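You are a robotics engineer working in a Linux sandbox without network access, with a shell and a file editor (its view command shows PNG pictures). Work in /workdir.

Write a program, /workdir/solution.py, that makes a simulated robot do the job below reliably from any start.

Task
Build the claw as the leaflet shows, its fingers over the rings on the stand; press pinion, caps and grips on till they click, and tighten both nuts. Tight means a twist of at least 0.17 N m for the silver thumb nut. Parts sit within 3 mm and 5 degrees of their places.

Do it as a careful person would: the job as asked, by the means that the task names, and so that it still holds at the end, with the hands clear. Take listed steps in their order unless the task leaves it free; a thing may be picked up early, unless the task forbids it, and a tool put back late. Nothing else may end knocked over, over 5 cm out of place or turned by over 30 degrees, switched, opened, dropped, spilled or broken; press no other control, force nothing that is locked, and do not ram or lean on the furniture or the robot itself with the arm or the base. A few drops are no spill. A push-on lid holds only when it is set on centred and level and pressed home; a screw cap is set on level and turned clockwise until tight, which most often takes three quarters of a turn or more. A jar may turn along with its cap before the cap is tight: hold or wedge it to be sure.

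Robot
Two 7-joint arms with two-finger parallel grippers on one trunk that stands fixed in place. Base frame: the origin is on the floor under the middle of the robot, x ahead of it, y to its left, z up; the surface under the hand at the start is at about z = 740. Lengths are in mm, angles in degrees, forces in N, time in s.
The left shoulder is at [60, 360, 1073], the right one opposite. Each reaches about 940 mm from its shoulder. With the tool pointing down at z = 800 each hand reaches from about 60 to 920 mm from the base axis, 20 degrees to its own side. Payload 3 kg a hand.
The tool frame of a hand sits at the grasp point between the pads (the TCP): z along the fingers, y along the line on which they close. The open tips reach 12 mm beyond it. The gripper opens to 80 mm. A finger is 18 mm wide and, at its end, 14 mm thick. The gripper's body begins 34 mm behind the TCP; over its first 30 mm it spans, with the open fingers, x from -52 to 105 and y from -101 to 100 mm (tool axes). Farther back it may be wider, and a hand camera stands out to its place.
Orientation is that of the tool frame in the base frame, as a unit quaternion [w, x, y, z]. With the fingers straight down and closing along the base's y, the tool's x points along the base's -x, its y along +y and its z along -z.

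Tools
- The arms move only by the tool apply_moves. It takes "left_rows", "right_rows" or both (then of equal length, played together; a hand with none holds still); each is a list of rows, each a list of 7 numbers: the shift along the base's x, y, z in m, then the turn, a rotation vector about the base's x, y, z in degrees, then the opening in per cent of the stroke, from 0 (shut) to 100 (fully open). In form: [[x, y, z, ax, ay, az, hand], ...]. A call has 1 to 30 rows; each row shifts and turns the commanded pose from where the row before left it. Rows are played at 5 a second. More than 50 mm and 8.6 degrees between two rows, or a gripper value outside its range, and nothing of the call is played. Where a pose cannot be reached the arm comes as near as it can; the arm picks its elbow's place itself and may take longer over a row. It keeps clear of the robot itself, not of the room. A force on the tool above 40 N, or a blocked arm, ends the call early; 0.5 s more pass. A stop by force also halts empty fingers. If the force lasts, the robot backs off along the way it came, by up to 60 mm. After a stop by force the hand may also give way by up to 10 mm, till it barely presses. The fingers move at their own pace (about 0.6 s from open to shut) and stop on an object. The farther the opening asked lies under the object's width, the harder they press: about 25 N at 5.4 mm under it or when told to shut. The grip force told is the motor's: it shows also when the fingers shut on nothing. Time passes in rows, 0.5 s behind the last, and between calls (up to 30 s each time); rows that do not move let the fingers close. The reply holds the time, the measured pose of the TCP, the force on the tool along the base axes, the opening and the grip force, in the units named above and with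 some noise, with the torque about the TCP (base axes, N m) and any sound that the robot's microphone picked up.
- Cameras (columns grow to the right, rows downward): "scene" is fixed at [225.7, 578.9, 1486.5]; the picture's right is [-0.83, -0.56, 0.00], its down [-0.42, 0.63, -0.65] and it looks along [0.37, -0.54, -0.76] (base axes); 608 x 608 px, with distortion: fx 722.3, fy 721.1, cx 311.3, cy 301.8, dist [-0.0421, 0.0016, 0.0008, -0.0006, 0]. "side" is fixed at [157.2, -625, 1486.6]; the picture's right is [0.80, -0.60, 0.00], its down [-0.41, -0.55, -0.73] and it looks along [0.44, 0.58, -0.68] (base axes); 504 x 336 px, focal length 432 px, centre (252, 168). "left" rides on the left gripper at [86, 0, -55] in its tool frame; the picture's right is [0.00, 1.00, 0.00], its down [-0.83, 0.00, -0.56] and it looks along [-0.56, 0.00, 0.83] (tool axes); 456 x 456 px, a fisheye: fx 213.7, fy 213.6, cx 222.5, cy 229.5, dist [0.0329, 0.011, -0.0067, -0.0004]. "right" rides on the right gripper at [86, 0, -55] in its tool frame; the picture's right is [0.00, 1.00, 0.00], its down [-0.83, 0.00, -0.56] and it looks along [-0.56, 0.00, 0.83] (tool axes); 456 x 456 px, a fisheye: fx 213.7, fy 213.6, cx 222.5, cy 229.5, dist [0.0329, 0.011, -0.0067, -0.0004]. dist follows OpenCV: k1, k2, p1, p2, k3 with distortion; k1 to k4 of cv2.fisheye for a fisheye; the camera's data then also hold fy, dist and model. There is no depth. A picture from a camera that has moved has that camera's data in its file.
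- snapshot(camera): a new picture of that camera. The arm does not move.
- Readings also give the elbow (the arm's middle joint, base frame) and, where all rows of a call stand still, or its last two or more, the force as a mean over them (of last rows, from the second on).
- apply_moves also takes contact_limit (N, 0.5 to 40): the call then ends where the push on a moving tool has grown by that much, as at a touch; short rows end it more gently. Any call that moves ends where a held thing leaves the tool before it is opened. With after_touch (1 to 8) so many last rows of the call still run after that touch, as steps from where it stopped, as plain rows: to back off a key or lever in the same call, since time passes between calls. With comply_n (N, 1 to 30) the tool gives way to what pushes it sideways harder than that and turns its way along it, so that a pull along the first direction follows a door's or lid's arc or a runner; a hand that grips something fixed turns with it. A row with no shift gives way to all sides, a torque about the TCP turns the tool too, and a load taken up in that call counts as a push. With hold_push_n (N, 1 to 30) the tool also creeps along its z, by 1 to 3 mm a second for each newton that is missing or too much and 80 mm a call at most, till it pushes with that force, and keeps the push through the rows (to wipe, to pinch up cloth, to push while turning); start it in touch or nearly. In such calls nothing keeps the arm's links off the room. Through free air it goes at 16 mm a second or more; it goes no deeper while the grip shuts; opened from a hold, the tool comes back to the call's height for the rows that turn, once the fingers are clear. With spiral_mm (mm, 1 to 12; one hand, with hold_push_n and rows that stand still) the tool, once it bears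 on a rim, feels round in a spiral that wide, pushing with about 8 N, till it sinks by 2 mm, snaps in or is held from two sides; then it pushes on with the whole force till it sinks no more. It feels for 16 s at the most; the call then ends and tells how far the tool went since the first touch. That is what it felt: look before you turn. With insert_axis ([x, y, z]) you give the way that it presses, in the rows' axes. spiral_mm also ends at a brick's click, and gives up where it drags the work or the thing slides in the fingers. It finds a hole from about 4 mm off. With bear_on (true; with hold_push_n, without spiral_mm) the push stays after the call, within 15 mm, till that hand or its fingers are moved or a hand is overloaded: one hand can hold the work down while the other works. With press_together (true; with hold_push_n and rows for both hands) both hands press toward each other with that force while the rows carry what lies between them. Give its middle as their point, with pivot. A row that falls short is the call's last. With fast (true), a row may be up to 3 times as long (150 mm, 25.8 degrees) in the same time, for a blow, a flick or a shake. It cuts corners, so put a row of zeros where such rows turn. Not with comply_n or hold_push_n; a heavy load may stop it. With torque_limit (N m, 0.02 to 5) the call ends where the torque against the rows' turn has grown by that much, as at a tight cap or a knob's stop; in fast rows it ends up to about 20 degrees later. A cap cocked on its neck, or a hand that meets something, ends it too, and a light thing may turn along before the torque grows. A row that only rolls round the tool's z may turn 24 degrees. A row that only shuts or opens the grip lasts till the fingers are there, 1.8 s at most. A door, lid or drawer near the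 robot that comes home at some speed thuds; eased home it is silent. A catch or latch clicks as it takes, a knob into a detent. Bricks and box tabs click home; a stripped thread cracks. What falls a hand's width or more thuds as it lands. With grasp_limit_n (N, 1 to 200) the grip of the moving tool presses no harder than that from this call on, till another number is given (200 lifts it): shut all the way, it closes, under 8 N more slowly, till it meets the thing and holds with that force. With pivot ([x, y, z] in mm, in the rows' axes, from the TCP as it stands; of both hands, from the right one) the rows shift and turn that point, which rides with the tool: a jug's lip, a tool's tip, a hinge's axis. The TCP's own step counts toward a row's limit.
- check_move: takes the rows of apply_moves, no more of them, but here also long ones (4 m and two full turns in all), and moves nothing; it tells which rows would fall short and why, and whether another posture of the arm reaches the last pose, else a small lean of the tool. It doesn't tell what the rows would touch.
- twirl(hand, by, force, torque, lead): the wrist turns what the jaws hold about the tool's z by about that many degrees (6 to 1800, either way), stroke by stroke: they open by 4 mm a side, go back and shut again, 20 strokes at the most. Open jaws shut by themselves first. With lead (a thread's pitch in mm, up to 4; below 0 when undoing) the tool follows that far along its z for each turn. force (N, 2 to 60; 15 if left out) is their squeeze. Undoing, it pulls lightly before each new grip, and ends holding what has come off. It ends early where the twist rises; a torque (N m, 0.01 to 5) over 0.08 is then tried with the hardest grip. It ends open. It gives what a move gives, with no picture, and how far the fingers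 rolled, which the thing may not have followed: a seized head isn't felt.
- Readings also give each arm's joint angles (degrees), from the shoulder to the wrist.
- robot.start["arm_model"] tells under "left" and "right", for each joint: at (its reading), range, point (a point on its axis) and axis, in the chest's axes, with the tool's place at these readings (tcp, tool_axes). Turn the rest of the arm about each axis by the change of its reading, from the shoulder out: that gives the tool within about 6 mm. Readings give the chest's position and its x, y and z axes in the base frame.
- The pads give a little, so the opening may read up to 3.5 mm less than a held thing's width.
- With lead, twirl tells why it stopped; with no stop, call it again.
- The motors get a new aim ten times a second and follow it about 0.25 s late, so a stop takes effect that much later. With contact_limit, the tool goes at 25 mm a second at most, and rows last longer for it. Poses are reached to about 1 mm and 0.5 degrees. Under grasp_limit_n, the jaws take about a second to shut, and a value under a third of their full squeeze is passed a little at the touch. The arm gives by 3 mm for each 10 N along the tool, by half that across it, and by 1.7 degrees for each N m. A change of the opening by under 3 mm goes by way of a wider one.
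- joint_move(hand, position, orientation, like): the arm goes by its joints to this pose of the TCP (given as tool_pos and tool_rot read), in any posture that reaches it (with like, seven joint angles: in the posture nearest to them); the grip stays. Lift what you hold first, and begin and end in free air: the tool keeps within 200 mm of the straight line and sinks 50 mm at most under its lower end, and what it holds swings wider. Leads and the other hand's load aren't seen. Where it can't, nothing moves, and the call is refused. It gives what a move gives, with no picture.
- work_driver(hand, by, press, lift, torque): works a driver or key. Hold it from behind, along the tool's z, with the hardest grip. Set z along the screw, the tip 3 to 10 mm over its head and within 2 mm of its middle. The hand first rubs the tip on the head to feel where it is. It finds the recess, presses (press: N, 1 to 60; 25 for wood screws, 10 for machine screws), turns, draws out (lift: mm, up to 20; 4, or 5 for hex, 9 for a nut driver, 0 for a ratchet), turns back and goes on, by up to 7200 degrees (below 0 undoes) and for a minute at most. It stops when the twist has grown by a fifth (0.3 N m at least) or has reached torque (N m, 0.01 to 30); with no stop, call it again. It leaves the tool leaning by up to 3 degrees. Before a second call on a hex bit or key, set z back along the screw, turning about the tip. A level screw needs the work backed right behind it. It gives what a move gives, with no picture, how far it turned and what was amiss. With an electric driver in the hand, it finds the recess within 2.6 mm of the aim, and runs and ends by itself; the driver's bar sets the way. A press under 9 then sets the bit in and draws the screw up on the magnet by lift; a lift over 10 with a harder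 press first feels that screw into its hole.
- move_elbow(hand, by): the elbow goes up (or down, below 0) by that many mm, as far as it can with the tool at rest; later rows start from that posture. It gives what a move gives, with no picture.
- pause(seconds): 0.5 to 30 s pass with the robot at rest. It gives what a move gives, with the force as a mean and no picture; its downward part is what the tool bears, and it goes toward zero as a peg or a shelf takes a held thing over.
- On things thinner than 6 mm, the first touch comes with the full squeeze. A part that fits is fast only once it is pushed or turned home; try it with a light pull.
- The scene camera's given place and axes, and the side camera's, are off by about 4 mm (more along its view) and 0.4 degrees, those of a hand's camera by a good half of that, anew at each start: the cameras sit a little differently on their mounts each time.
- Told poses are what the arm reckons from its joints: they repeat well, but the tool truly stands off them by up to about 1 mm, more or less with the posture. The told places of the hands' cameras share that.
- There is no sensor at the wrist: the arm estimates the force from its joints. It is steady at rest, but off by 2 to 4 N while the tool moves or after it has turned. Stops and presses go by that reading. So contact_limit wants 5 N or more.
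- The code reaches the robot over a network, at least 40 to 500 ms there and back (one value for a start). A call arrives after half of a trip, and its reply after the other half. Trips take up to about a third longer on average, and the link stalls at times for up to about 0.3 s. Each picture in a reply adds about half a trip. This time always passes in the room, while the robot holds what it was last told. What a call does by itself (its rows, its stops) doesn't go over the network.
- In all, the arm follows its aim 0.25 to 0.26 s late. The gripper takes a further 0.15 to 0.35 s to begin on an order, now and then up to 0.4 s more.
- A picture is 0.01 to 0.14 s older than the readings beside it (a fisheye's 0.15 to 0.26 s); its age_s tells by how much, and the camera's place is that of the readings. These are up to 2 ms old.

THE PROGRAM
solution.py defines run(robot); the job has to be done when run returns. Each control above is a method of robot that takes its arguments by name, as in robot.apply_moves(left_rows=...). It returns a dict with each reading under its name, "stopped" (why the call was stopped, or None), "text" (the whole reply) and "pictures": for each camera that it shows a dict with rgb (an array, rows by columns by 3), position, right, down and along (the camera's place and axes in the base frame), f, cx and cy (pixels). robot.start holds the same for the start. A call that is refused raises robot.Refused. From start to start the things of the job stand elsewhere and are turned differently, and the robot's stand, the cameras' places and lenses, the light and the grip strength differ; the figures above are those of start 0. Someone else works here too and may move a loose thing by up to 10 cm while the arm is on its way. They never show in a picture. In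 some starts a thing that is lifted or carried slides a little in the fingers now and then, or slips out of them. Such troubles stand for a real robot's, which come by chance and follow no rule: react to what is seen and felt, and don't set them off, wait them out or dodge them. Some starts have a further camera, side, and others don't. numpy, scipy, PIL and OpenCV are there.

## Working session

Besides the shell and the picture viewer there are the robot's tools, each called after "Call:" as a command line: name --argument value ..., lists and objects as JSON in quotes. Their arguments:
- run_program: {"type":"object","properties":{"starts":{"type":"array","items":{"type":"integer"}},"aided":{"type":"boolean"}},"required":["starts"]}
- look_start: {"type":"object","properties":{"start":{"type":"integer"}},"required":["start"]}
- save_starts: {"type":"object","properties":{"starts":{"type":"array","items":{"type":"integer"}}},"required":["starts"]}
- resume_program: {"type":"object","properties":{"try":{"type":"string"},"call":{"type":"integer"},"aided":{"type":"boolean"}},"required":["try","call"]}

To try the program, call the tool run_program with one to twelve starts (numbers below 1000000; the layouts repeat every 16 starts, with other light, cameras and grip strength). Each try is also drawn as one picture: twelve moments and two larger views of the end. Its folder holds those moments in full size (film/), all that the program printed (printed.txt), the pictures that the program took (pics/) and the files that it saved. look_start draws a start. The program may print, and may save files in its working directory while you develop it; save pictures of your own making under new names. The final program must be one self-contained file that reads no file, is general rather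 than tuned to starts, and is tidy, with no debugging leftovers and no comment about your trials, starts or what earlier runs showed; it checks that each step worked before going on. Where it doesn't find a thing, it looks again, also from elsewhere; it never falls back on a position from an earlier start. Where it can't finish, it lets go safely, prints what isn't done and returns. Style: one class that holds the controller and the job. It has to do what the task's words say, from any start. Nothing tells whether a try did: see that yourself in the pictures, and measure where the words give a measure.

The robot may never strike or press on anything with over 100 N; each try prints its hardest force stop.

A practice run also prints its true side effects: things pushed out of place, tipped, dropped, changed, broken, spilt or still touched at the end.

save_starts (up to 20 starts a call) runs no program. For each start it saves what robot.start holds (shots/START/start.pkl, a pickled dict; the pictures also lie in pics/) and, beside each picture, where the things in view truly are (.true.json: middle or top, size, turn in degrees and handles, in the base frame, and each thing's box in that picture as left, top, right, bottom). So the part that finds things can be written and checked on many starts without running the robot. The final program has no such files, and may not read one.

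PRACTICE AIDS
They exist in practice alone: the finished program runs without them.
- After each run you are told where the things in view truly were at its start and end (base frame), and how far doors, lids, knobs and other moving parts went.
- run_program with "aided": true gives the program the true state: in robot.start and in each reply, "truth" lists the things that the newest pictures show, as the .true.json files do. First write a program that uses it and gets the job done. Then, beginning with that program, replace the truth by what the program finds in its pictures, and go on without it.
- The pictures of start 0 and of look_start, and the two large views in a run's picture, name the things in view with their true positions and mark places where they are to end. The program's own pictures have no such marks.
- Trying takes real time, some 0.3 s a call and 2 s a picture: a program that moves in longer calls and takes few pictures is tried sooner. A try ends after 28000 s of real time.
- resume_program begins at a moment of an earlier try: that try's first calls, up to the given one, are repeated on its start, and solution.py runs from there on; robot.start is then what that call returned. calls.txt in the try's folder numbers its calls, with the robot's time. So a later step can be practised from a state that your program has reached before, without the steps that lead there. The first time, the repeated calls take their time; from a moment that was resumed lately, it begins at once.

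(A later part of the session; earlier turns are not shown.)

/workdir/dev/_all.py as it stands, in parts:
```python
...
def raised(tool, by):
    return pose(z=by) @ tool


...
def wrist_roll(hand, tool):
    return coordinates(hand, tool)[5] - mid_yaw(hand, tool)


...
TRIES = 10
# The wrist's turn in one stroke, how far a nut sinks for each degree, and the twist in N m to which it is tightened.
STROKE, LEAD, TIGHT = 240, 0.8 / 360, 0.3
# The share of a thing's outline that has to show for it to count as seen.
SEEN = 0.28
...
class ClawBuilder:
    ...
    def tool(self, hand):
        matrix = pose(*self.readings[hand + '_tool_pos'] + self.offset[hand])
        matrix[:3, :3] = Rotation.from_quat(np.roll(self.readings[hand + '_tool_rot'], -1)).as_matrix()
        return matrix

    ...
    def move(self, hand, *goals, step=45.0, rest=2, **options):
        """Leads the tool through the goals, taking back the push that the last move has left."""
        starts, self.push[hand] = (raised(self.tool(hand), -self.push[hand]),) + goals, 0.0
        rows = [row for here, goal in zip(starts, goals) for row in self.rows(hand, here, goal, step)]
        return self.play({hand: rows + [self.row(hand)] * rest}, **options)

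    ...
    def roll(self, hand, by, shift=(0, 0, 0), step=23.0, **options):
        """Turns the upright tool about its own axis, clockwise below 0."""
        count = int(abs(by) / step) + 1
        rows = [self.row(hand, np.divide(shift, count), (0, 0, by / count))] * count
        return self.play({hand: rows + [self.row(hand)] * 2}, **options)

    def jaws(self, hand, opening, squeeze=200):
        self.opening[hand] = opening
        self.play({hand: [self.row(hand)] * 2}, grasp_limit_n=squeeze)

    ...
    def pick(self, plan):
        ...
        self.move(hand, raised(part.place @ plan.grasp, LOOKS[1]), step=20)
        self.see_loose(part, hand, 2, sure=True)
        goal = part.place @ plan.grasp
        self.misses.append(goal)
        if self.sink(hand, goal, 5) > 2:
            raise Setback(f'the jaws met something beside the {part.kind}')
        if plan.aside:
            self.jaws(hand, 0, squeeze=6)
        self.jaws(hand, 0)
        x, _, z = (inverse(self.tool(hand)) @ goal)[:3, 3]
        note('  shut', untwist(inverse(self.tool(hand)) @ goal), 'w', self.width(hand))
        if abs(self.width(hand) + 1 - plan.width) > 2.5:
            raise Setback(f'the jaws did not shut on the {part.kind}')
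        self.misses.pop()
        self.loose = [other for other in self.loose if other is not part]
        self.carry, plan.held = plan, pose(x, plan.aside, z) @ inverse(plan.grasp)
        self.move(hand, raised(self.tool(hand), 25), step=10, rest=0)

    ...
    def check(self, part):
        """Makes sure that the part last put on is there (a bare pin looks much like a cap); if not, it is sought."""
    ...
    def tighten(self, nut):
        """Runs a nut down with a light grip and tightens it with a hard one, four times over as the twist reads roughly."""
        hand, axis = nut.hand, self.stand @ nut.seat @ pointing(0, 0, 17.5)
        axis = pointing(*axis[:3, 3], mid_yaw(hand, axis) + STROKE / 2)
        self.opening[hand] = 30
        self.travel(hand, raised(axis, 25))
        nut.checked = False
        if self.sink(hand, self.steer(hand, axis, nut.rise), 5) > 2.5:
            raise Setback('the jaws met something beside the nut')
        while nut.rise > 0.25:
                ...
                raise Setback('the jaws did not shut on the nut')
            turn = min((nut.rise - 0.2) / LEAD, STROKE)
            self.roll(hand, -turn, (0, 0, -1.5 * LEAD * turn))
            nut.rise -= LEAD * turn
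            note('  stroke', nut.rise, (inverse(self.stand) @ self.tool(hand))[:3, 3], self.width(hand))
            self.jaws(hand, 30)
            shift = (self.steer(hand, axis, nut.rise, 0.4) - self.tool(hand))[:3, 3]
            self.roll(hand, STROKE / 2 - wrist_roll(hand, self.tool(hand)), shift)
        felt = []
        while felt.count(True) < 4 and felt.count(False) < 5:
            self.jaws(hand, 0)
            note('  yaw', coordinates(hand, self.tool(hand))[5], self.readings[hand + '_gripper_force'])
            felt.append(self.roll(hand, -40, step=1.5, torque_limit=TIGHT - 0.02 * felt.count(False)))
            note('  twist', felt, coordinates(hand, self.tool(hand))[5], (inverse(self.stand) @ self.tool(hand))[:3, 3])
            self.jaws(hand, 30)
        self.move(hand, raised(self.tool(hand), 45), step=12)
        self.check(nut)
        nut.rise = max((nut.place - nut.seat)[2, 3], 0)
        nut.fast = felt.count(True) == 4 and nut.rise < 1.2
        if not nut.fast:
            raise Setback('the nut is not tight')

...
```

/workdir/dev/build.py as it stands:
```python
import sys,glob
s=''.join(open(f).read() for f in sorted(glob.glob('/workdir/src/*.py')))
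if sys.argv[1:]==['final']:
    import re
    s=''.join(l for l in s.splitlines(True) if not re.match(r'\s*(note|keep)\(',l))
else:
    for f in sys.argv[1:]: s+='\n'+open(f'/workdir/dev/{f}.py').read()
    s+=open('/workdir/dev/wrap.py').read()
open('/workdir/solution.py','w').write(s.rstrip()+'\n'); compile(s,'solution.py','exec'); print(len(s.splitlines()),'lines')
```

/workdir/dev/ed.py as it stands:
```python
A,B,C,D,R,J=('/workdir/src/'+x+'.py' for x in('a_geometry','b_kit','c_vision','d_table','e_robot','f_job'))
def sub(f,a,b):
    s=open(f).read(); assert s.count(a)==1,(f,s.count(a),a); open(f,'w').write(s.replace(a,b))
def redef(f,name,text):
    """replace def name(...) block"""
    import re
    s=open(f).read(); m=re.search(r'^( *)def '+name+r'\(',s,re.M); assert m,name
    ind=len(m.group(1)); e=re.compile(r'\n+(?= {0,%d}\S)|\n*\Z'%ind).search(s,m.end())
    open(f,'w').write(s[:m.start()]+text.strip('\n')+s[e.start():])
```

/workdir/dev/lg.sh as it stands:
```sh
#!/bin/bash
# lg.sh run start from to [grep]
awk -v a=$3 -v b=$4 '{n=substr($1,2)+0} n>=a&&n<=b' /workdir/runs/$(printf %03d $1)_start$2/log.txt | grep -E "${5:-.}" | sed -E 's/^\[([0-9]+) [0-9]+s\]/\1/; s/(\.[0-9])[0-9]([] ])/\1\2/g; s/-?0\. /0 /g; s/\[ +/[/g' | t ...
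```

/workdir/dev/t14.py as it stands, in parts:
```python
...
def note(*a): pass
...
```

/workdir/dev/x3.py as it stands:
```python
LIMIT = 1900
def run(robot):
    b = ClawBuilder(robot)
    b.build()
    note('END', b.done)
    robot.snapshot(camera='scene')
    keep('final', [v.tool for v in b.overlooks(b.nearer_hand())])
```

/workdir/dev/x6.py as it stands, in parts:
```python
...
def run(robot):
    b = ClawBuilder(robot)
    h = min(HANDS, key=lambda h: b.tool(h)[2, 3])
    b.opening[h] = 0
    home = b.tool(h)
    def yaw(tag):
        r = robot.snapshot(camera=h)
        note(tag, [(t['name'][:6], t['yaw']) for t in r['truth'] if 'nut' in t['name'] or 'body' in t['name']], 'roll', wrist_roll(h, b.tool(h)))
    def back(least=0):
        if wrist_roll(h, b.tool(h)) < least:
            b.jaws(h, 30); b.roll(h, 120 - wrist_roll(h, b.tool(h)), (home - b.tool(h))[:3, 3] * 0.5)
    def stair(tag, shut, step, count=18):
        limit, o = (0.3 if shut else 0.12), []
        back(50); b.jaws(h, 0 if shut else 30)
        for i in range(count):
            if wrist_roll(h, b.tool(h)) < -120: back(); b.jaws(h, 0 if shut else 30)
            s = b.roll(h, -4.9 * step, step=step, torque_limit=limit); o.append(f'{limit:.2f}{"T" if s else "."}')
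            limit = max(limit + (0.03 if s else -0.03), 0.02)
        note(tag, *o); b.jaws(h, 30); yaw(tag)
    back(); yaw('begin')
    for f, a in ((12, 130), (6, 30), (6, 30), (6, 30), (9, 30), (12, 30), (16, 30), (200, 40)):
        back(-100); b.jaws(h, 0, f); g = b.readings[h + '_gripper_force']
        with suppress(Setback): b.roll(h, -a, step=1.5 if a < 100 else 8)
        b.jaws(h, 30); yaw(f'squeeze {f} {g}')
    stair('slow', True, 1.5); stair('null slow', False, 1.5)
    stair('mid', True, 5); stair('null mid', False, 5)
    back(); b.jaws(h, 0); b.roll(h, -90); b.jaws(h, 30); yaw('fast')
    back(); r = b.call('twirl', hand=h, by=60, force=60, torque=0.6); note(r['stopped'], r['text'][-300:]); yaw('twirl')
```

Call:
resume_program --try "017_start73" --call 272 --aided true

```text
start 73: the program ran to its end; ended at 826 s after 143 calls; force stops 0; side effects: none; picture: runs/019_start73/film.png
truly, at the start (base frame, mm): claw body middle [723.0, -10.0, 775.0], turned -90.0 degrees; blue servo middle [658.0, -146.0, 762.0], turned 133.0 degrees; geared arm middle [531.0, 119.0, 752.0], turned 11.0 degrees; straight link middle [584.0, 356.0, 752.0], turned -38.0 degrees; left claw finger middle [810.0, 178.0, 755.0], turned 67.0 degrees; short brass spacer middle [741.0, -367.0, 745.0], turned 172.0 degrees; geared arm middle [662.0, 174.0, 756.0], turned 98.0 degrees; straight link middle [507.0, 18.0, 752.0], turned 114.0 degrees; right claw finger middle [831.0, 358.0, 751.0], turned -116.0 degrees; short brass spacer middle [870.0, -80.0, 745.0], turned 4.0 degrees; claw cover middle [772.0, -284.0, 754.0], turned -90.0 degrees; red pinion middle [653.0, -367.0, 748.0], turned 131.0 degrees; push-on cap middle [550.0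, -90.0, 746.0], turned -77.0 degrees; push-on cap middle [584.0, -380.0, 746.0], turned -11.0 degrees; rubber grip middle [475.0, -207.0, 749.0], turned -64.0 degrees; silver thumb nut middle [503.0, -103.0, 746.0], turned 129.0 degrees
truly, at the end (base frame, mm): claw body middle [686.0, -7.0, 775.0], turned -91.0 degrees; blue servo middle [600.0, -37.0, 776.0], turned -91.0 degrees; geared arm middle [655.0, -34.0, 800.0], turned -124.0 degrees; straight link middle [700.0, -30.0, 800.0], turned -122.0 degrees; left claw finger middle [810.0, 178.0, 755.0], turned 67.0 degrees; geared arm middle [657.0, 22.0, 800.0], turned -59.0 degrees; straight link middle [700.0, 17.0, 800.0], turned -61.0 degrees; right claw finger middle [831.0, 358.0, 751.0], turned -116.0 degrees; claw cover middle [652.0, -6.0, 800.0], turned 88.0 degrees; red pinion middle [616.0, -37.0, 796.0], turned -90.0 degrees; push-on cap middle [470.0, -19.0, 746.0], turned -63.0 degrees; push-on cap middle [584.0, -380.0, 746.0], turned -11.0 degrees; rubber grip middle [475.0, -207.0, 749.0], turned -64.0 degrees; silver thumb nut middle [607.0, -5.0, 809.0], turned -172.0 degrees; push-on cap middle [726.0, -175.0, 750.0], turned -74.0 degrees; push-on cap middle [877.0, -406.0, 746.0], turned 63.0 degrees
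```

```bash
cd /workdir; cat runs/019_start73/log.txt
```

```text
[3 566s] begin [('claw b', -90.0), ('silver', 33.0)] roll 119.87
[7 573s] squeeze 12 11.5 [('claw b', -90.0), ('silver', -98.0)] roll -10.89
[11 582s] squeeze 6 3.7 [('claw b', -90.0), ('silver', -125.0)] roll -40.45
[15 590s] squeeze 6 4.9 [('claw b', -90.0), ('silver', -126.0)] roll -70.2
[19 599s] squeeze 6 3.9 [('claw b', -90.0), ('silver', -128.0)] roll -100.61
[25 611s] squeeze 9 9.3 [('claw b', -90.0), ('silver', -135.0)] roll 90.27
[29 619s] squeeze 12 10.9 [('claw b', -90.0), ('silver', -145.0)] roll 60.34
[33 628s] squeeze 16 12.3 [('claw b', -90.0), ('silver', -146.0)] roll 30.14
[37 637s] squeeze 200 23.6 [('claw b', -90.0), ('silver', -159.0)] roll -9.78
[58 677s] slow 0.30. 0.27T 0.30T 0.33T 0.36. 0.33. 0.30. 0.27T 0.30. 0.27. 0.24. 0.21. 0.18T 0.21T 0.24T 0.27T 0.30. 0.27.
[60 678s] slow [('claw b', -90.0), ('silver', -165.0)] roll 25.54
[81 718s] null slow 0.12. 0.09T 0.12. 0.09. 0.06T 0.09. 0.06T 0.09. 0.06. 0.03. 0.02. 0.02. 0.02T 0.05. 0.02T 0.05T 0.08. 0.05.
[83 719s] null slow [('claw b', -90.0), ('silver', -165.0)] roll -1.23
[107 765s] mid 0.30T 0.33. 0.30. 0.27T 0.30T 0.33. 0.30. 0.27T 0.30T 0.33. 0.30. 0.27T 0.30T 0.33. 0.30. 0.27T 0.30. 0.27.
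[109 767s] mid [('claw b', -90.0), ('silver', -169.0)] roll 49.3
[133 810s] null mid 0.12T 0.15. 0.12. 0.09. 0.06. 0.03. 0.02. 0.02T 0.05. 0.02. 0.02T 0.05T 0.08. 0.05T 0.08. 0.05T 0.08. 0.05.
[135 811s] null mid [('claw b', -90.0), ('silver', -169.0)] roll -13.09
[141 819s] fast [('claw b', -90.0), ('silver', -171.0)] roll 30.57
[142 826s] None , -0.33, -0.36]
right_gripper_width: 36.0
right_gripper_force: 0.1
right_joint angles: [24.9, 37.0, 8.1, 105.1, -3.6, 37.5, -13.2]
right_elbow: [287.0, -242.0, 1276.0]
chest position: [-0.1, -0.0, 1073.1]
chest axes: [[1.0, 0.0, 0.0], [0.0, 1.0, 0.0], [0.0, 0.0, 1.0]]
fingers rolled: 60.0
strokes: 1
[143 826s] twirl [('claw b', -91.0), ('silver', -172.0)] roll -29.76
[143 826s] cpu 0.85
```

```bash
cd /workdir/dev; cat > /tmp/e.py <<'E'
from ed import *
s=open(J).read()
i=s.index("        felt = []\n"); j=s.index("        self.move(hand, raised(self.tool(hand), 45), step=12)\n        self.check(nut)")
s=s[:i]+'''        self.jaws(hand, 0)
        felt = []
        while felt.count(True) < 3 and felt.count(False) < 10:
            felt.append(self.roll(hand, -20, step=4.5, torque_limit=TIGHT - 0.007 * felt.count(False)))
            note('  twist', felt[-1], wrist_roll(hand, self.tool(hand)), self.readings[hand + '_gripper_force'])
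        self.jaws(hand, 30)
'''+s[j:]
s=s.replace("felt.count(True) == 4 and","felt.count(True) == 3 and").replace("0.8 / 360, 0.3\n","0.8 / 360, 0.28\n")
s=s.replace('''"""Runs a nut down with a light grip and tightens it with a hard one, four times over as the twist reads roughly."""''','''"""Runs a nut down with a light grip, then twists it with a hard one till it has felt tight three times."""''')
open(J,'w').write(s)
E
PYTHONPATH=. python /tmp/e.py; ./lg.sh 15 41 240 300 "stroke|twist"; python - <<'E'
s=open('x6.py').read()
i=s.index("    for f, a in")
s=s[:i]+'''    for f, a in ((12, 90), (6, 40), (6, 40), (6, 30), (12, 30)):
        back(-100); b.jaws(h, 0, f); g = b.readings[h + '_gripper_force']
        with suppress(Setback): b.roll(h, -a, step=3 if a < 80 else 8)
        b.jaws(h, 30); yaw(f'squeeze {f} {g}')
    back(100); b.jaws(h, 0); felt = []
    while felt.count(True) < 3 and felt.count(False) < 10:
        felt.append(b.roll(h, -20, step=4.5, torque_limit=TIGHT - 0.007 * felt.count(False))); yaw(f'twist {felt[-1]}')
    stair('mid', True, 4, 20); stair('null mid', False, 4, 12)
    back(); b.jaws(h, 0); b.roll(h, -90); b.jaws(h, 30); yaw('fast')
    stair('mid', True, 4, 6)
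'''
open('x6.py','w').write(s)
E
python build.py x6
```

```text
256 stroke 3.9 [-33.8 1.6 36.0] 23.0
260 stroke 3.4 [-32.5 -1.2 36.4] 23.0
264 stroke 2.8 [-33.1 -0.4 34.8] 22.9
268 stroke 2.3 [-33.7 -0.0 35.0] 23.0
272 stroke 1.8 [-33.7 0.0 34.9] 22.9
276 stroke 1.2 [-34.0 0.0 33.9] 22.9
280 stroke 0.7 [-33.8 -0.1 32.5] 22.9
284 stroke 0.2 [-33.9 -0.0 32.5] 23.0
288 twist [True] 171.1 [-33.6 -0.3 32.1]
291 twist [True, True] 160.4 [-33.6 -0.4 32.1]
294 twist [True, True, True] 143.6 [-33.7 -0.3 32.1]
297 twist [True, True, True, True] 142.0 [-33.9 -0.3 32.1]
2023 lines
```

```bash
cd /workdir/dev; sed -i 's/((12, 90), /((12, 165), /' x6.py; python build.py x6
```

```text
2023 lines
```

Call:
resume_program --try "015_start41" --call 280 --aided true

```text
start 41: the program ran to its end; ended at 768 s after 91 calls; force stops 0; side effects: none; picture: runs/020_start41/film.png
truly, at the start (base frame, mm): claw body middle [723.0, -10.0, 775.0], turned -90.0 degrees; blue servo middle [658.0, -146.0, 762.0], turned 133.0 degrees; geared arm middle [531.0, 120.0, 752.0], turned 11.0 degrees; straight link middle [584.0, 356.0, 752.0], turned -38.0 degrees; left claw finger middle [810.0, 178.0, 755.0], turned 67.0 degrees; short brass spacer middle [741.0, -367.0, 745.0], turned 172.0 degrees; geared arm middle [662.0, 174.0, 756.0], turned 98.0 degrees; straight link middle [507.0, 18.0, 752.0], turned 114.0 degrees; right claw finger middle [831.0, 359.0, 751.0], turned -116.0 degrees; short brass spacer middle [870.0, -80.0, 745.0], turned 4.0 degrees; claw cover middle [772.0, -284.0, 754.0], turned -90.0 degrees; red pinion middle [653.0, -367.0, 748.0], turned 131.0 degrees; push-on cap middle [550.0, -90.0, 746.0], turned -77.0 degrees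; push-on cap middle [584.0, -380.0, 746.0], turned -11.0 degrees; rubber grip middle [475.0, -206.0, 749.0], turned -64.0 degrees; silver thumb nut middle [503.0, -103.0, 746.0], turned 129.0 degrees
truly, at the end (base frame, mm): claw body middle [683.0, -8.0, 775.0], turned -91.0 degrees; blue servo middle [597.0, -39.0, 776.0], turned -91.0 degrees; geared arm middle [653.0, -37.0, 800.0], turned -125.0 degrees; straight link middle [696.0, -34.0, 800.0], turned -124.0 degrees; left claw finger middle [810.0, 178.0, 755.0], turned 67.0 degrees; short brass spacer middle [604.0, -7.0, 793.0], turned -84.0 degrees; geared arm middle [653.0, 20.0, 800.0], turned -57.0 degrees; straight link middle [697.0, 16.0, 800.0], turned -58.0 degrees; right claw finger middle [831.0, 359.0, 751.0], turned -116.0 degrees; claw cover middle [649.0, -8.0, 800.0], turned 89.0 degrees; red pinion middle [613.0, -40.0, 796.0], turned -90.0 degrees; push-on cap middle [469.0, -20.0, 746.0], turned -60.0 degrees; push-on cap middle [584.0, -380.0, 746.0], turned -11.0 degrees; rubber grip middle [475.0, -206.0, 749.0], turned -64.0 degrees; silver thumb nut middle [604.0, -7.0, 809.0], turned 176.0 degrees; push-on cap middle [726.0, -175.0, 750.0], turned -74.0 degrees
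```

```bash
cd /workdir; cat runs/020_start41/log.txt
```

```text
[3 620s] begin [('claw b', -90.0), ('silver', 123.0)] roll 120.44
[7 629s] squeeze 12 8.6 [('claw b', -90.0), ('silver', -41.0)] roll -44.41
[11 636s] squeeze 6 7.7 [('claw b', -90.0), ('silver', -82.0)] roll -84.62
[15 646s] squeeze 6 5.1 [('claw b', -90.0), ('silver', -121.0)] roll -124.51
[21 658s] squeeze 6 5.1 [('claw b', -90.0), ('silver', -126.0)] roll 89.85
[25 664s] squeeze 12 10.9 [('claw b', -90.0), ('silver', -137.0)] roll 59.75
[30 671s] twist True [('claw b', -90.0), ('silver', -146.0)] roll 111.53
[32 673s] twist True [('claw b', -90.0), ('silver', -161.0)] roll 96.96
[34 674s] twist True [('claw b', -90.0), ('silver', -163.0)] roll 97.09
[55 710s] mid 0.30T 0.33T 0.36T 0.39T 0.42T 0.45. 0.42. 0.39. 0.36T 0.39T 0.42. 0.39T 0.42. 0.39. 0.36. 0.33T 0.36T 0.39T 0.42. 0.39T
[57 712s] mid [('claw b', -90.0), ('silver', 178.0)] roll -100.86
[72 742s] null mid 0.12. 0.09T 0.12T 0.15T 0.18. 0.15. 0.12T 0.15. 0.12T 0.15. 0.12T 0.15.
[74 743s] null mid [('claw b', -90.0), ('silver', 178.0)] roll -71.31
[80 752s] fast [('claw b', -92.0), ('silver', 177.0)] roll 29.85
[89 766s] mid 0.30T 0.33T 0.36. 0.33T 0.36T 0.39T
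[91 767s] mid [('claw b', -91.0), ('silver', 176.0)] roll 71.98
[91 767s] cpu 0.55
```

```bash
cd /workdir/dev; cat > /tmp/e.py <<'E'
from ed import *
sub(J,"TIGHT - 0.007 * felt.count(False)","TWISTS[felt.count(False)]")
sub(J,"felt.count(False) < 10","felt.count(False) < len(TWISTS)")
sub(J,"""# The wrist's turn in one stroke, how far a nut sinks for each degree, and the twist in N m to which it is tightened.
STROKE, LEAD, TIGHT = 240, 0.8 / 360, 0.28
""","""# The wrist's turn in one stroke, and how far a nut sinks for each degree.
STROKE, LEAD = 240, 0.8 / 360
# The twist in N m asked of a nut, well over the 0.17 due as it reads roughly, and less each time that the jaws slip.
TWISTS = np.linspace(0.38, 0.22, 10)
""")
E
PYTHONPATH=. python /tmp/e.py; sed -i 's/LIMIT = 1900/LIMIT = 2000/' x3.py; python build.py x3; timeout 500 python dry.py 3 2>&1 | tail -5
```

```text
2001 lines
                                                     ~~~~~~~~~~~~^^^
  File "/workdir/dev/_all.py", line 1621, in pick
    self.see_loose(part, hand, 2, sure=True)
    ~~~~~~~~~~~~~~^^^^^^^^^^^^^^^^^^^^^^^^^^
TypeError: B.see_loose() got an unexpected keyword argument 'sure'
```

```bash
cd /workdir/dev; grep -n "def see_loose" dry.py; sed -i -E 's/def see_loose\(([a-z]+), ?([^)]*)\)/def see_loose(\1,\2,**k)/' dry.py; grep -n "def see_loose" dry.py;  timeout 500 python dry.py 3 2>&1 | tail -5
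```

```text
29:    def see_loose(b,*a): pass
29:    def see_loose(b,*a,**k): pass
  built grip [3.68 1.78 0.   0.  ] 0.18
  built grip [-16.48 -16.08   0.    -0.  ] 0.18
line up [('cap', 0.0), ('cap', 0.0), ('grip', 0.0), ('grip', 0.0)]
The claw is built.
857.400000000004 Counter() []
```

Call:
run_program --starts '[80,81,83,85,87,88,89,91,93,94]'

```text
start 80: the program ran to its end; ended at 1117 s after 496 calls; force stops 0; side effects: none; picture: runs/021_start80/film.png
truly, at the start (base frame, mm): claw body middle [698.0, -59.0, 775.0], turned -91.0 degrees; blue servo middle [656.0, -244.0, 762.0], turned -143.0 degrees; geared arm middle [513.0, 133.0, 752.0], turned -103.0 degrees; straight link middle [845.0, 188.0, 752.0], turned -171.0 degrees; left claw finger middle [703.0, 211.0, 755.0], turned -169.0 degrees; short brass spacer middle [464.0, -282.0, 745.0], turned -92.0 degrees; geared arm middle [612.0, 162.0, 756.0], turned -90.0 degrees; straight link middle [477.0, 28.0, 752.0], turned -78.0 degrees; right claw finger middle [575.0, 326.0, 751.0], turned -99.0 degrees; short brass spacer middle [506.0, -322.0, 745.0], turned -94.0 degrees; claw cover middle [722.0, -334.0, 754.0], turned -90.0 degrees; red pinion middle [751.0, -189.0, 752.0], turned 159.0 degrees; push-on cap middle [651.0, -440.0, 746.0], turned 2.0 degrees; push-on cap middle [398.0, -269.0, 746.0], turned 110.0 degrees; rubber grip middle [753.0, 95.0, 753.0], turned 88.0 degrees; silver thumb nut middle [636.0, -377.0, 750.0], turned -107.0 degrees
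truly, at the end (base frame, mm): claw body middle [699.0, -60.0, 775.0], turned -92.0 degrees; blue servo middle [612.0, -89.0, 776.0], turned -92.0 degrees; geared arm middle [668.0, -87.0, 800.0], turned -127.0 degrees; straight link middle [711.0, -86.0, 800.0], turned -128.0 degrees; left claw finger middle [746.0, -28.0, 807.0], turned -92.0 degrees; geared arm middle [670.0, -30.0, 800.0], turned -57.0 degrees; straight link middle [713.0, -35.0, 800.0], turned -57.0 degrees; right claw finger middle [743.0, -95.0, 807.0], turned -93.0 degrees; claw cover middle [665.0, -59.0, 800.0], turned 88.0 degrees; red pinion middle [628.0, -90.0, 796.0], turned -92.0 degrees; push-on cap middle [693.0, -106.0, 810.0], turned 31.0 degrees; push-on cap middle [696.0, -13.0, 810.0], turned 139.0 degrees; rubber grip middle [793.0, -84.0, 814.0], turned 41.0 degrees; silver thumb nut middle [710.0, -60.0, 809.0], turned -122.0 degrees; push-on cap middle [731.0, -101.0, 810.0], turned -26.0 degrees; push-on cap middle [734.0, -21.0, 810.0], turned -78.0 degrees
The claw is built.

start 81: the program ran to its end; ended at 1127 s after 528 calls; force stops 0; side effects: none; picture: runs/021_start81/film.png
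truly, at the start (base frame, mm): claw body middle [688.0, -3.0, 775.0], turned -86.0 degrees; blue servo middle [729.0, -366.0, 758.0], turned 168.0 degrees; geared arm middle [494.0, 200.0, 752.0], turned -145.0 degrees; straight link middle [496.0, 359.0, 752.0], turned -4.0 degrees; left claw finger middle [750.0, 298.0, 755.0], turned -73.0 degrees; short brass spacer middle [634.0, -348.0, 745.0], turned -138.0 degrees; geared arm middle [644.0, 213.0, 756.0], turned 60.0 degrees; straight link middle [506.0, 105.0, 752.0], turned 55.0 degrees; right claw finger middle [764.0, 185.0, 755.0], turned 138.0 degrees; short brass spacer middle [567.0, -164.0, 749.0], turned 80.0 degrees; claw cover middle [722.0, -284.0, 754.0], turned -90.0 degrees; red pinion middle [509.0, -85.0, 748.0], turned -35.0 degrees; push-on cap middle [527.0, -33.0, 746.0], turned -59.0 degrees; push-on cap middle [486.0, -227.0, 746.0], turned -31.0 degrees; rubber grip middle [629.0, -260.0, 753.0], turned -102.0 degrees; silver thumb nut middle [769.0, -223.0, 750.0], turned 47.0 degrees
truly, at the end (base frame, mm): claw body middle [689.0, -2.0, 775.0], turned -86.0 degrees; blue servo middle [606.0, -39.0, 776.0], turned -87.0 degrees; geared arm middle [661.0, -32.0, 800.0], turned -122.0 degrees; straight link middle [704.0, -26.0, 800.0], turned -121.0 degrees; left claw finger middle [731.0, 35.0, 807.0], turned -86.0 degrees; geared arm middle [657.0, 25.0, 800.0], turned -51.0 degrees; straight link middle [700.0, 24.0, 800.0], turned -50.0 degrees; right claw finger middle [736.0, -32.0, 807.0], turned -86.0 degrees; claw cover middle [655.0, -4.0, 800.0], turned 94.0 degrees; red pinion middle [621.0, -39.0, 796.0], turned 96.0 degrees; push-on cap middle [719.0, 40.0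, 810.0], turned -25.0 degrees; push-on cap middle [681.0, 45.0, 810.0], turned 2.0 degrees; rubber grip middle [784.0, -15.0, 814.0], turned -143.0 degrees; silver thumb nut middle [610.0, -7.0, 809.0], turned 155.0 degrees; push-on cap middle [725.0, -39.0, 810.0], turned 94.0 degrees; push-on cap middle [688.0, -49.0, 810.0], turned 39.0 degrees
The claw is built.

start 83: the program ran to its end; ended at 1007 s after 502 calls; force stops 0; side effects: none; picture: runs/021_start83/film.png
truly, at the start (base frame, mm): claw body middle [677.0, -47.0, 775.0], turned -86.0 degrees; blue servo middle [588.0, -296.0, 762.0], turned 163.0 degrees; geared arm middle [595.0, 183.0, 756.0], turned -79.0 degrees; straight link middle [446.0, 283.0, 752.0], turned -37.0 degrees; left claw finger middle [731.0, 202.0, 755.0], turned -90.0 degrees; short brass spacer middle [463.0, -349.0, 745.0], turned -177.0 degrees; geared arm middle [441.0, 127.0, 752.0], turned 164.0 degrees; straight link middle [629.0, 301.0, 752.0], turned -82.0 degrees; right claw finger middle [728.0, 114.0, 755.0], turned -70.0 degrees; short brass spacer middle [794.0, -261.0, 749.0], turned -128.0 degrees; claw cover middle [722.0, -334.0, 754.0], turned -90.0 degrees; red pinion middle [535.0, -183.0, 748.0], turned -156.0 degrees; push-on cap middle [808.0, -156.0, 746.0], turned -7.0 degrees; push-on cap middle [516.0, -293.0, 746.0], turned -13.0 degrees; rubber grip middle [503.0, -360.0, 749.0], turned -135.0 degrees; silver thumb nut middle [535.0, -251.0, 746.0], turned -148.0 degrees
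truly, at the end (base frame, mm): claw body middle [678.0, -45.0, 775.0], turned -87.0 degrees; blue servo middle [594.0, -82.0, 776.0], turned -87.0 degrees; geared arm middle [646.0, -18.0, 800.0], turned -52.0 degrees; straight link middle [693.0, -70.0, 800.0], turned -122.0 degrees; left claw finger middle [721.0, -9.0, 807.0], turned -86.0 degrees; geared arm middle [650.0, -76.0, 800.0], turned -122.0 degrees; straight link middle [689.0, -19.0, 800.0], turned -52.0 degrees; right claw finger middle [725.0, -76.0, 807.0], turned -86.0 degrees; claw cover middle [644.0, -48.0, 800.0], turned 93.0 degrees; red pinion middle [610.0, -81.0, 796.0], turned -14.0 degrees; push-on cap middle [714.0, -83.0, 810.0], turned 70.0 degrees; push-on cap middle [671.0, 1.0, 810.0], turned 21.0 degrees; rubber grip middle [773.0, -59.0, 814.0], turned 169.0 degrees; silver thumb nut middle [599.0, -50.0, 809.0], turned -29.0 degrees; push-on cap middle [709.0, -4.0, 810.0], turned -30.0 degrees; push-on cap middle [676.0, -93.0, 810.0], turned 99.0 degrees
The claw is built.

start 85: the program ran to its end; ended at 1003 s after 514 calls; force stops 0; side effects: none; picture: runs/021_start85/film.png
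truly, at the start (base frame, mm): claw body middle [673.0, 40.0, 775.0], turned -90.0 degrees; blue servo middle [475.0, -52.0, 758.0], turned 32.0 degrees; geared arm middle [640.0, 286.0, 756.0], turned -172.0 degrees; straight link middle [496.0, 112.0, 752.0], turned 13.0 degrees; left claw finger middle [809.0, 370.0, 751.0], turned -143.0 degrees; short brass spacer middle [615.0, -209.0, 749.0], turned 106.0 degrees; geared arm middle [659.0, 427.0, 752.0], turned 34.0 degrees; straight link middle [493.0, 419.0, 752.0], turned -26.0 degrees; right claw finger middle [737.0, 172.0, 755.0], turned 74.0 degrees; short brass spacer middle [520.0, -199.0, 745.0], turned 98.0 degrees; claw cover middle [722.0, -234.0, 754.0], turned -90.0 degrees; red pinion middle [863.0, -240.0, 748.0], turned -65.0 degrees; push-on cap middle [482.0, -311.0, 746.0], turned 146.0 degrees; push-on cap middle [748.0, -170.0, 750.0], turned -170.0 degrees; rubber grip middle [671.0, -316.0, 749.0], turned -58.0 degrees; silver thumb nut middle [584.0, -299.0, 748.0], turned -166.0 degrees
truly, at the end (base frame, mm): claw body middle [673.0, 41.0, 775.0], turned -93.0 degrees; blue servo middle [587.0, 12.0, 776.0], turned -93.0 degrees; geared arm middle [644.0, 71.0, 800.0], turned -57.0 degrees; straight link middle [687.0, 66.0, 800.0], turned -58.0 degrees; left claw finger middle [719.0, 72.0, 807.0], turned -93.0 degrees; geared arm middle [642.0, 14.0, 800.0], turned -128.0 degrees; straight link middle [685.0, 15.0, 800.0], turned -127.0 degrees; right claw finger middle [716.0, 6.0, 807.0], turned -93.0 degrees; claw cover middle [639.0, 42.0, 800.0], turned 87.0 degrees; red pinion middle [602.0, 12.0, 796.0], turned -58.0 degrees; push-on cap middle [667.0, -5.0,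 810.0], turned 173.0 degrees; push-on cap middle [705.0, 0.0, 810.0], turned -159.0 degrees; rubber grip middle [767.0, 17.0, 814.0], turned -106.0 degrees; silver thumb nut middle [684.0, 40.0, 809.0], turned 136.0 degrees; push-on cap middle [708.0, 79.0, 810.0], turned -47.0 degrees; push-on cap middle [671.0, 88.0, 810.0], turned -166.0 degrees
The claw is built.

start 87: the program ran to its end; ended at 1148 s after 513 calls; force stops 0; side effects: none; picture: runs/021_start87/film.png
truly, at the start (base frame, mm): claw body middle [667.0, 21.0, 775.0], turned -90.0 degrees; blue servo middle [743.0, -175.0, 762.0], turned 77.0 degrees; geared arm middle [632.0, 466.0, 752.0], turned 23.0 degrees; straight link middle [451.0, -5.0, 752.0], turned 135.0 degrees; left claw finger middle [726.0, 310.0, 755.0], turned -88.0 degrees; short brass spacer middle [536.0, -107.0, 745.0], turned -4.0 degrees; geared arm middle [611.0, 263.0, 756.0], turned 110.0 degrees; straight link middle [443.0, 279.0, 752.0], turned -15.0 degrees; right claw finger middle [728.0, 231.0, 755.0], turned -88.0 degrees; short brass spacer middle [514.0, 142.0, 745.0], turned 89.0 degrees; claw cover middle [722.0, -234.0, 754.0], turned -90.0 degrees; red pinion middle [585.0, -145.0, 752.0], turned 33.0 degrees; push-on cap middle [735.0, 131.0, 746.0], turned 19.0 degrees; push-on cap middle [782.0, -308.0, 746.0], turned -108.0 degrees; rubber grip middle [519.0, -244.0, 749.0], turned 151.0 degrees; silver thumb nut middle [787.0, -123.0, 750.0], turned 68.0 degrees
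truly, at the end (base frame, mm): claw body middle [668.0, 23.0, 775.0], turned -90.0 degrees; blue servo middle [583.0, -10.0, 776.0], turned -90.0 degrees; geared arm middle [638.0, -6.0, 800.0], turned -125.0 degrees; straight link middle [682.0, 47.0, 800.0], turned -57.0 degrees; left claw finger middle [714.0, 55.0, 807.0], turned -90.0 degrees; geared arm middle [638.0, 51.0, 800.0], turned -56.0 degrees; straight link middle [681.0, -3.0, 800.0], turned -126.0 degrees; right claw finger middle [713.0, -11.0, 807.0], turned -89.0 degrees; claw cover middle [634.0, 22.0, 800.0], turned 90.0 degrees; red pinion middle [598.0, -10.0, 796.0], turned 164.0 degrees; push-on cap middle [703.0, 61.0, 810.0], turned 34.0 degrees; push-on cap middle [664.0, -25.0, 810.0], turned -123.0 degrees; rubber grip middle [762.0, 3.0, 814.0], turned 76.0 degrees; silver thumb nut middle [589.0, 23.0, 809.0], turned -163.0 degrees; push-on cap middle [665.0, 68.0, 810.0], turned 45.0 degrees; push-on cap middle [701.0, -17.0, 810.0], turned -94.0 degrees
The claw is built.

start 88: the program ran to its end; ended at 1159 s after 534 calls; force stops 0; side effects: none; picture: runs/021_start88/film.png
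truly, at the start (base frame, mm): claw body middle [734.0, 56.0, 775.0], turned -92.0 degrees; blue servo middle [676.0, -95.0, 762.0], turned -170.0 degrees; geared arm middle [542.0, 395.0, 752.0], turned -162.0 degrees; straight link middle [506.0, -48.0, 752.0], turned -149.0 degrees; left claw finger middle [715.0, 335.0, 755.0], turned 94.0 degrees; short brass spacer middle [626.0, -208.0, 749.0], turned 94.0 degrees; geared arm middle [544.0, 278.0, 752.0], turned -23.0 degrees; straight link middle [682.0, 189.0, 756.0], turned -45.0 degrees; right claw finger middle [782.0, 209.0, 755.0], turned -90.0 degrees; short brass spacer middle [568.0, 83.0, 745.0], turned 79.0 degrees; claw cover middle [772.0, -234.0, 754.0], turned -90.0 degrees; red pinion middle [719.0, -106.0, 752.0], turned 162.0 degrees; push-on cap middle [791.0, -177.0, 750.0], turned 137.0 degrees; push-on cap middle [782.0, -64.0, 746.0], turned -64.0 degrees; rubber grip middle [804.0, -281.0, 753.0], turned 26.0 degrees; silver thumb nut middle [531.0, -188.0, 746.0], turned 63.0 degrees
truly, at the end (base frame, mm): claw body middle [734.0, 57.0, 775.0], turned -93.0 degrees; blue servo middle [648.0, 30.0, 776.0], turned -93.0 degrees; geared arm middle [702.0, 30.0, 800.0], turned -130.0 degrees; straight link middle [746.0, 31.0, 800.0], turned -130.0 degrees; left claw finger middle [782.0, 88.0, 807.0], turned -94.0 degrees; geared arm middle [706.0, 88.0, 800.0], turned -58.0 degrees; straight link middle [749.0, 82.0, 800.0], turned -58.0 degrees; right claw finger middle [777.0, 20.0, 807.0], turned -94.0 degrees; claw cover middle [701.0, 59.0, 800.0], turned 87.0 degrees; red pinion middle [663.0, 29.0, 796.0], turned -57.0 degrees; push-on cap middle [733.0, 105.0, 810.0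], turned -106.0 degrees; push-on cap middle [770.0, 95.0, 810.0], turned -52.0 degrees; rubber grip middle [830.0, 71.0, 814.0], turned 112.0 degrees; silver thumb nut middle [656.0, 62.0, 809.0], turned 135.0 degrees; push-on cap middle [727.0, 10.0, 810.0], turned -26.0 degrees; push-on cap middle [765.0, 15.0, 810.0], turned 86.0 degrees
The claw is built.

start 89: the program ran to its end; ended at 1160 s after 561 calls; force stops 0; side effects: none; picture: runs/021_start89/film.png
truly, at the start (base frame, mm): claw body middle [723.0, -10.0, 775.0], turned -90.0 degrees; blue servo middle [658.0, -146.0, 762.0], turned 133.0 degrees; geared arm middle [531.0, 120.0, 752.0], turned 11.0 degrees; straight link middle [584.0, 356.0, 752.0], turned -38.0 degrees; left claw finger middle [810.0, 178.0, 755.0], turned 67.0 degrees; short brass spacer middle [741.0, -367.0, 745.0], turned 172.0 degrees; geared arm middle [662.0, 174.0, 756.0], turned 98.0 degrees; straight link middle [507.0, 18.0, 752.0], turned 114.0 degrees; right claw finger middle [831.0, 359.0, 751.0], turned -116.0 degrees; short brass spacer middle [870.0, -80.0, 745.0], turned 4.0 degrees; claw cover middle [772.0, -284.0, 754.0], turned -90.0 degrees; red pinion middle [653.0, -367.0, 748.0], turned 131.0 degrees; push-on cap middle [550.0, -90.0, 746.0], turned -77.0 degrees; push-on cap middle [584.0, -380.0, 746.0], turned -11.0 degrees; rubber grip middle [475.0, -206.0, 749.0], turned -64.0 degrees; silver thumb nut middle [503.0, -103.0, 746.0], turned 129.0 degrees
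truly, at the end (base frame, mm): claw body middle [682.0, -11.0, 775.0], turned -90.0 degrees; blue servo middle [597.0, -44.0, 776.0], turned -90.0 degrees; geared arm middle [651.0, 18.0, 800.0], turned -55.0 degrees; straight link middle [696.0, -35.0, 800.0], turned -123.0 degrees; left claw finger middle [727.0, 24.0, 807.0], turned -89.0 degrees; geared arm middle [652.0, -39.0, 800.0], turned -123.0 degrees; straight link middle [695.0, 15.0, 800.0], turned -54.0 degrees; right claw finger middle [728.0, -43.0, 807.0], turned -90.0 degrees; claw cover middle [647.0, -11.0, 800.0], turned 90.0 degrees; red pinion middle [612.0, -43.0, 796.0], turned -89.0 degrees; push-on cap middle [717.0, -49.0, 810.0], turned -47.0 degrees; push-on cap middle [677.0, 36.0, 810.0], turned 20.0 degrees; rubber grip middle [778.0, -30.0, 814.0], turned -137.0 degrees; silver thumb nut middle [603.0, -11.0, 809.0], turned -157.0 degrees; push-on cap middle [715.0, 30.0, 810.0], turned -62.0 degrees; push-on cap middle [679.0, -57.0, 810.0], turned -10.0 degrees
The claw is built.

start 91: the program ran to its end; ended at 1282 s after 541 calls; force stops 0; side effects: none; picture: runs/021_start91/film.png
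truly, at the start (base frame, mm): claw body middle [733.0, 0.0, 775.0], turned -90.0 degrees; blue servo middle [655.0, -173.0, 762.0], turned -49.0 degrees; geared arm middle [538.0, 216.0, 752.0], turned 33.0 degrees; straight link middle [527.0, 49.0, 752.0], turned 81.0 degrees; left claw finger middle [766.0, 229.0, 755.0], turned -165.0 degrees; short brass spacer middle [545.0, -22.0, 745.0], turned -42.0 degrees; geared arm middle [676.0, 193.0, 756.0], turned -76.0 degrees; straight link middle [579.0, 310.0, 752.0], turned 133.0 degrees; right claw finger middle [788.0, 405.0, 751.0], turned -137.0 degrees; claw cover middle [772.0, -284.0, 754.0], turned -90.0 degrees; red pinion middle [518.0, -130.0, 748.0], turned -122.0 degrees; push-on cap middle [684.0, -423.0, 746.0], turned 28.0 degrees; push-on cap middle [677.0, -114.0, 746.0], turned 119.0 degrees; rubber grip middle [602.0, -368.0, 749.0], turned -40.0 degrees; silver thumb nut middle [612.0, -320.0, 750.0], turned 86.0 degrees; push-on cap middle [752.0, -217.0, 750.0], turned 136.0 degrees
truly, at the end (base frame, mm): claw body middle [691.0, 3.0, 775.0], turned -90.0 degrees; blue servo middle [606.0, -29.0, 776.0], turned -90.0 degrees; geared arm middle [661.0, -25.0, 800.0], turned -126.0 degrees; straight link middle [704.0, 28.0, 800.0], turned -55.0 degrees; left claw finger middle [736.0, 37.0, 807.0], turned -89.0 degrees; geared arm middle [661.0, 32.0, 800.0], turned -55.0 degrees; straight link middle [704.0, -22.0, 800.0], turned -125.0 degrees; right claw finger middle [736.0, -30.0, 807.0], turned -90.0 degrees; claw cover middle [657.0, 3.0, 800.0], turned 90.0 degrees; red pinion middle [621.0, -29.0, 796.0], turned -19.0 degrees; push-on cap middle [686.0, -44.0, 810.0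], turned 56.0 degrees; push-on cap middle [725.0, 43.0, 810.0], turned 87.0 degrees; rubber grip middle [785.0, -17.0, 814.0], turned -71.0 degrees; silver thumb nut middle [612.0, 4.0, 809.0], turned 149.0 degrees; push-on cap middle [724.0, -37.0, 810.0], turned 135.0 degrees; push-on cap middle [687.0, 50.0, 810.0], turned -59.0 degrees
The claw is built.

start 93: the program ran to its end; ended at 1024 s after 499 calls; force stops 0; side effects: none; picture: runs/021_start93/film.png
truly, at the start (base frame, mm): claw body middle [738.0, 22.0, 775.0], turned -91.0 degrees; blue servo middle [546.0, -67.0, 758.0], turned -144.0 degrees; geared arm middle [662.0, 328.0, 756.0], turned -90.0 degrees; straight link middle [508.0, 254.0, 752.0], turned 94.0 degrees; left claw finger middle [817.0, 444.0, 751.0], turned 72.0 degrees; short brass spacer middle [531.0, -155.0, 745.0], turned -103.0 degrees; geared arm middle [480.0, 89.0, 752.0], turned 88.0 degrees; straight link middle [570.0, 435.0, 752.0], turned 176.0 degrees; right claw finger middle [718.0, 228.0, 755.0], turned -177.0 degrees; short brass spacer middle [600.0, -343.0, 745.0], turned 26.0 degrees; claw cover middle [772.0, -234.0, 754.0], turned -90.0 degrees; red pinion middle [501.0, -268.0, 748.0], turned 38.0 degrees; push-on cap middle [656.0, 229.0, 750.0], turned 122.0 degrees; push-on cap middle [877.0, -168.0, 746.0], turned -162.0 degrees; rubber grip middle [634.0, -118.0, 753.0], turned 149.0 degrees; silver thumb nut middle [815.0, -313.0, 746.0], turned 171.0 degrees
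truly, at the end (base frame, mm): claw body middle [737.0, 23.0, 775.0], turned -91.0 degrees; blue servo middle [651.0, -8.0, 776.0], turned -91.0 degrees; geared arm middle [706.0, -5.0, 800.0], turned -127.0 degrees; straight link middle [751.0, 48.0, 800.0], turned -57.0 degrees; left claw finger middle [783.0, 56.0, 807.0], turned -90.0 degrees; geared arm middle [708.0, 52.0, 800.0], turned -57.0 degrees; straight link middle [750.0, -3.0, 800.0], turned -126.0 degrees; right claw finger middle [782.0, -11.0, 807.0], turned -91.0 degrees; claw cover middle [704.0, 23.0, 800.0], turned 89.0 degrees; red pinion middle [667.0, -8.0, 796.0], turned 162.0 degrees; push-on cap middle [772.0, 62.0, 810.0], turned 120.0 degrees; push-on cap middle [734.0, 69.0, 810.0], turned 168.0 degrees; rubber grip middle [831.0, 1.0, 814.0], turned -77.0 degrees; silver thumb nut middle [748.0, 23.0, 809.0], turned 129.0 degrees; push-on cap middle [770.0, -17.0, 810.0], turned -148.0 degrees; push-on cap middle [732.0, -24.0, 810.0], turned -98.0 degrees
The claw is built.

start 94: the program ran to its end; ended at 1240 s after 591 calls; force stops 0; side effects: none; picture: runs/021_start94/film.png
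truly, at the start (base frame, mm): claw body middle [673.0, 90.0, 775.0], turned -90.0 degrees; blue servo middle [454.0, -1.0, 758.0], turned -9.0 degrees; geared arm middle [481.0, 308.0, 752.0], turned 111.0 degrees; straight link middle [755.0, 475.0, 752.0], turned 174.0 degrees; left claw finger middle [617.0, 263.0, 755.0], turned -6.0 degrees; short brass spacer middle [823.0, 67.0, 745.0], turned -58.0 degrees; geared arm middle [523.0, 406.0, 752.0], turned 30.0 degrees; straight link middle [729.0, 189.0, 752.0], turned 96.0 degrees; right claw finger middle [731.0, 273.0, 755.0], turned -90.0 degrees; short brass spacer middle [588.0, -50.0, 749.0], turned -127.0 degrees; claw cover middle [722.0, -184.0, 754.0], turned -90.0 degrees; red pinion middle [624.0, -319.0, 748.0], turned -151.0 degrees; push-on cap middle [527.0, 211.0, 746.0], turned 25.0 degrees; push-on cap middle [478.0, 112.0, 746.0], turned -24.0 degrees; rubber grip middle [712.0, -112.0, 753.0], turned -137.0 degrees; silver thumb nut middle [583.0, -153.0, 750.0], turned 8.0 degrees
truly, at the end (base frame, mm): claw body middle [633.0, 91.0, 775.0], turned -90.0 degrees; blue servo middle [548.0, 59.0, 776.0], turned -90.0 degrees; geared arm middle [604.0, 120.0, 800.0], turned -56.0 degrees; straight link middle [646.0, 66.0, 800.0], turned -124.0 degrees; left claw finger middle [679.0, 124.0, 807.0], turned -91.0 degrees; geared arm middle [603.0, 63.0, 800.0], turned -124.0 degrees; straight link middle [647.0, 116.0, 800.0], turned -56.0 degrees; right claw finger middle [678.0, 58.0, 807.0], turned -91.0 degrees; claw cover middle [600.0, 91.0, 800.0], turned 90.0 degrees; red pinion middle [564.0, 59.0, 796.0], turned -19.0 degrees; push-on cap middle [668.0, 130.0, 810.0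], turned 24.0 degrees; push-on cap middle [667.0, 52.0, 810.0], turned -55.0 degrees; rubber grip middle [728.0, 71.0, 814.0], turned 162.0 degrees; silver thumb nut middle [554.0, 92.0, 809.0], turned 125.0 degrees; push-on cap middle [630.0, 138.0, 810.0], turned -26.0 degrees; push-on cap middle [629.0, 45.0, 810.0], turned 69.0 degrees
The claw is built.
```

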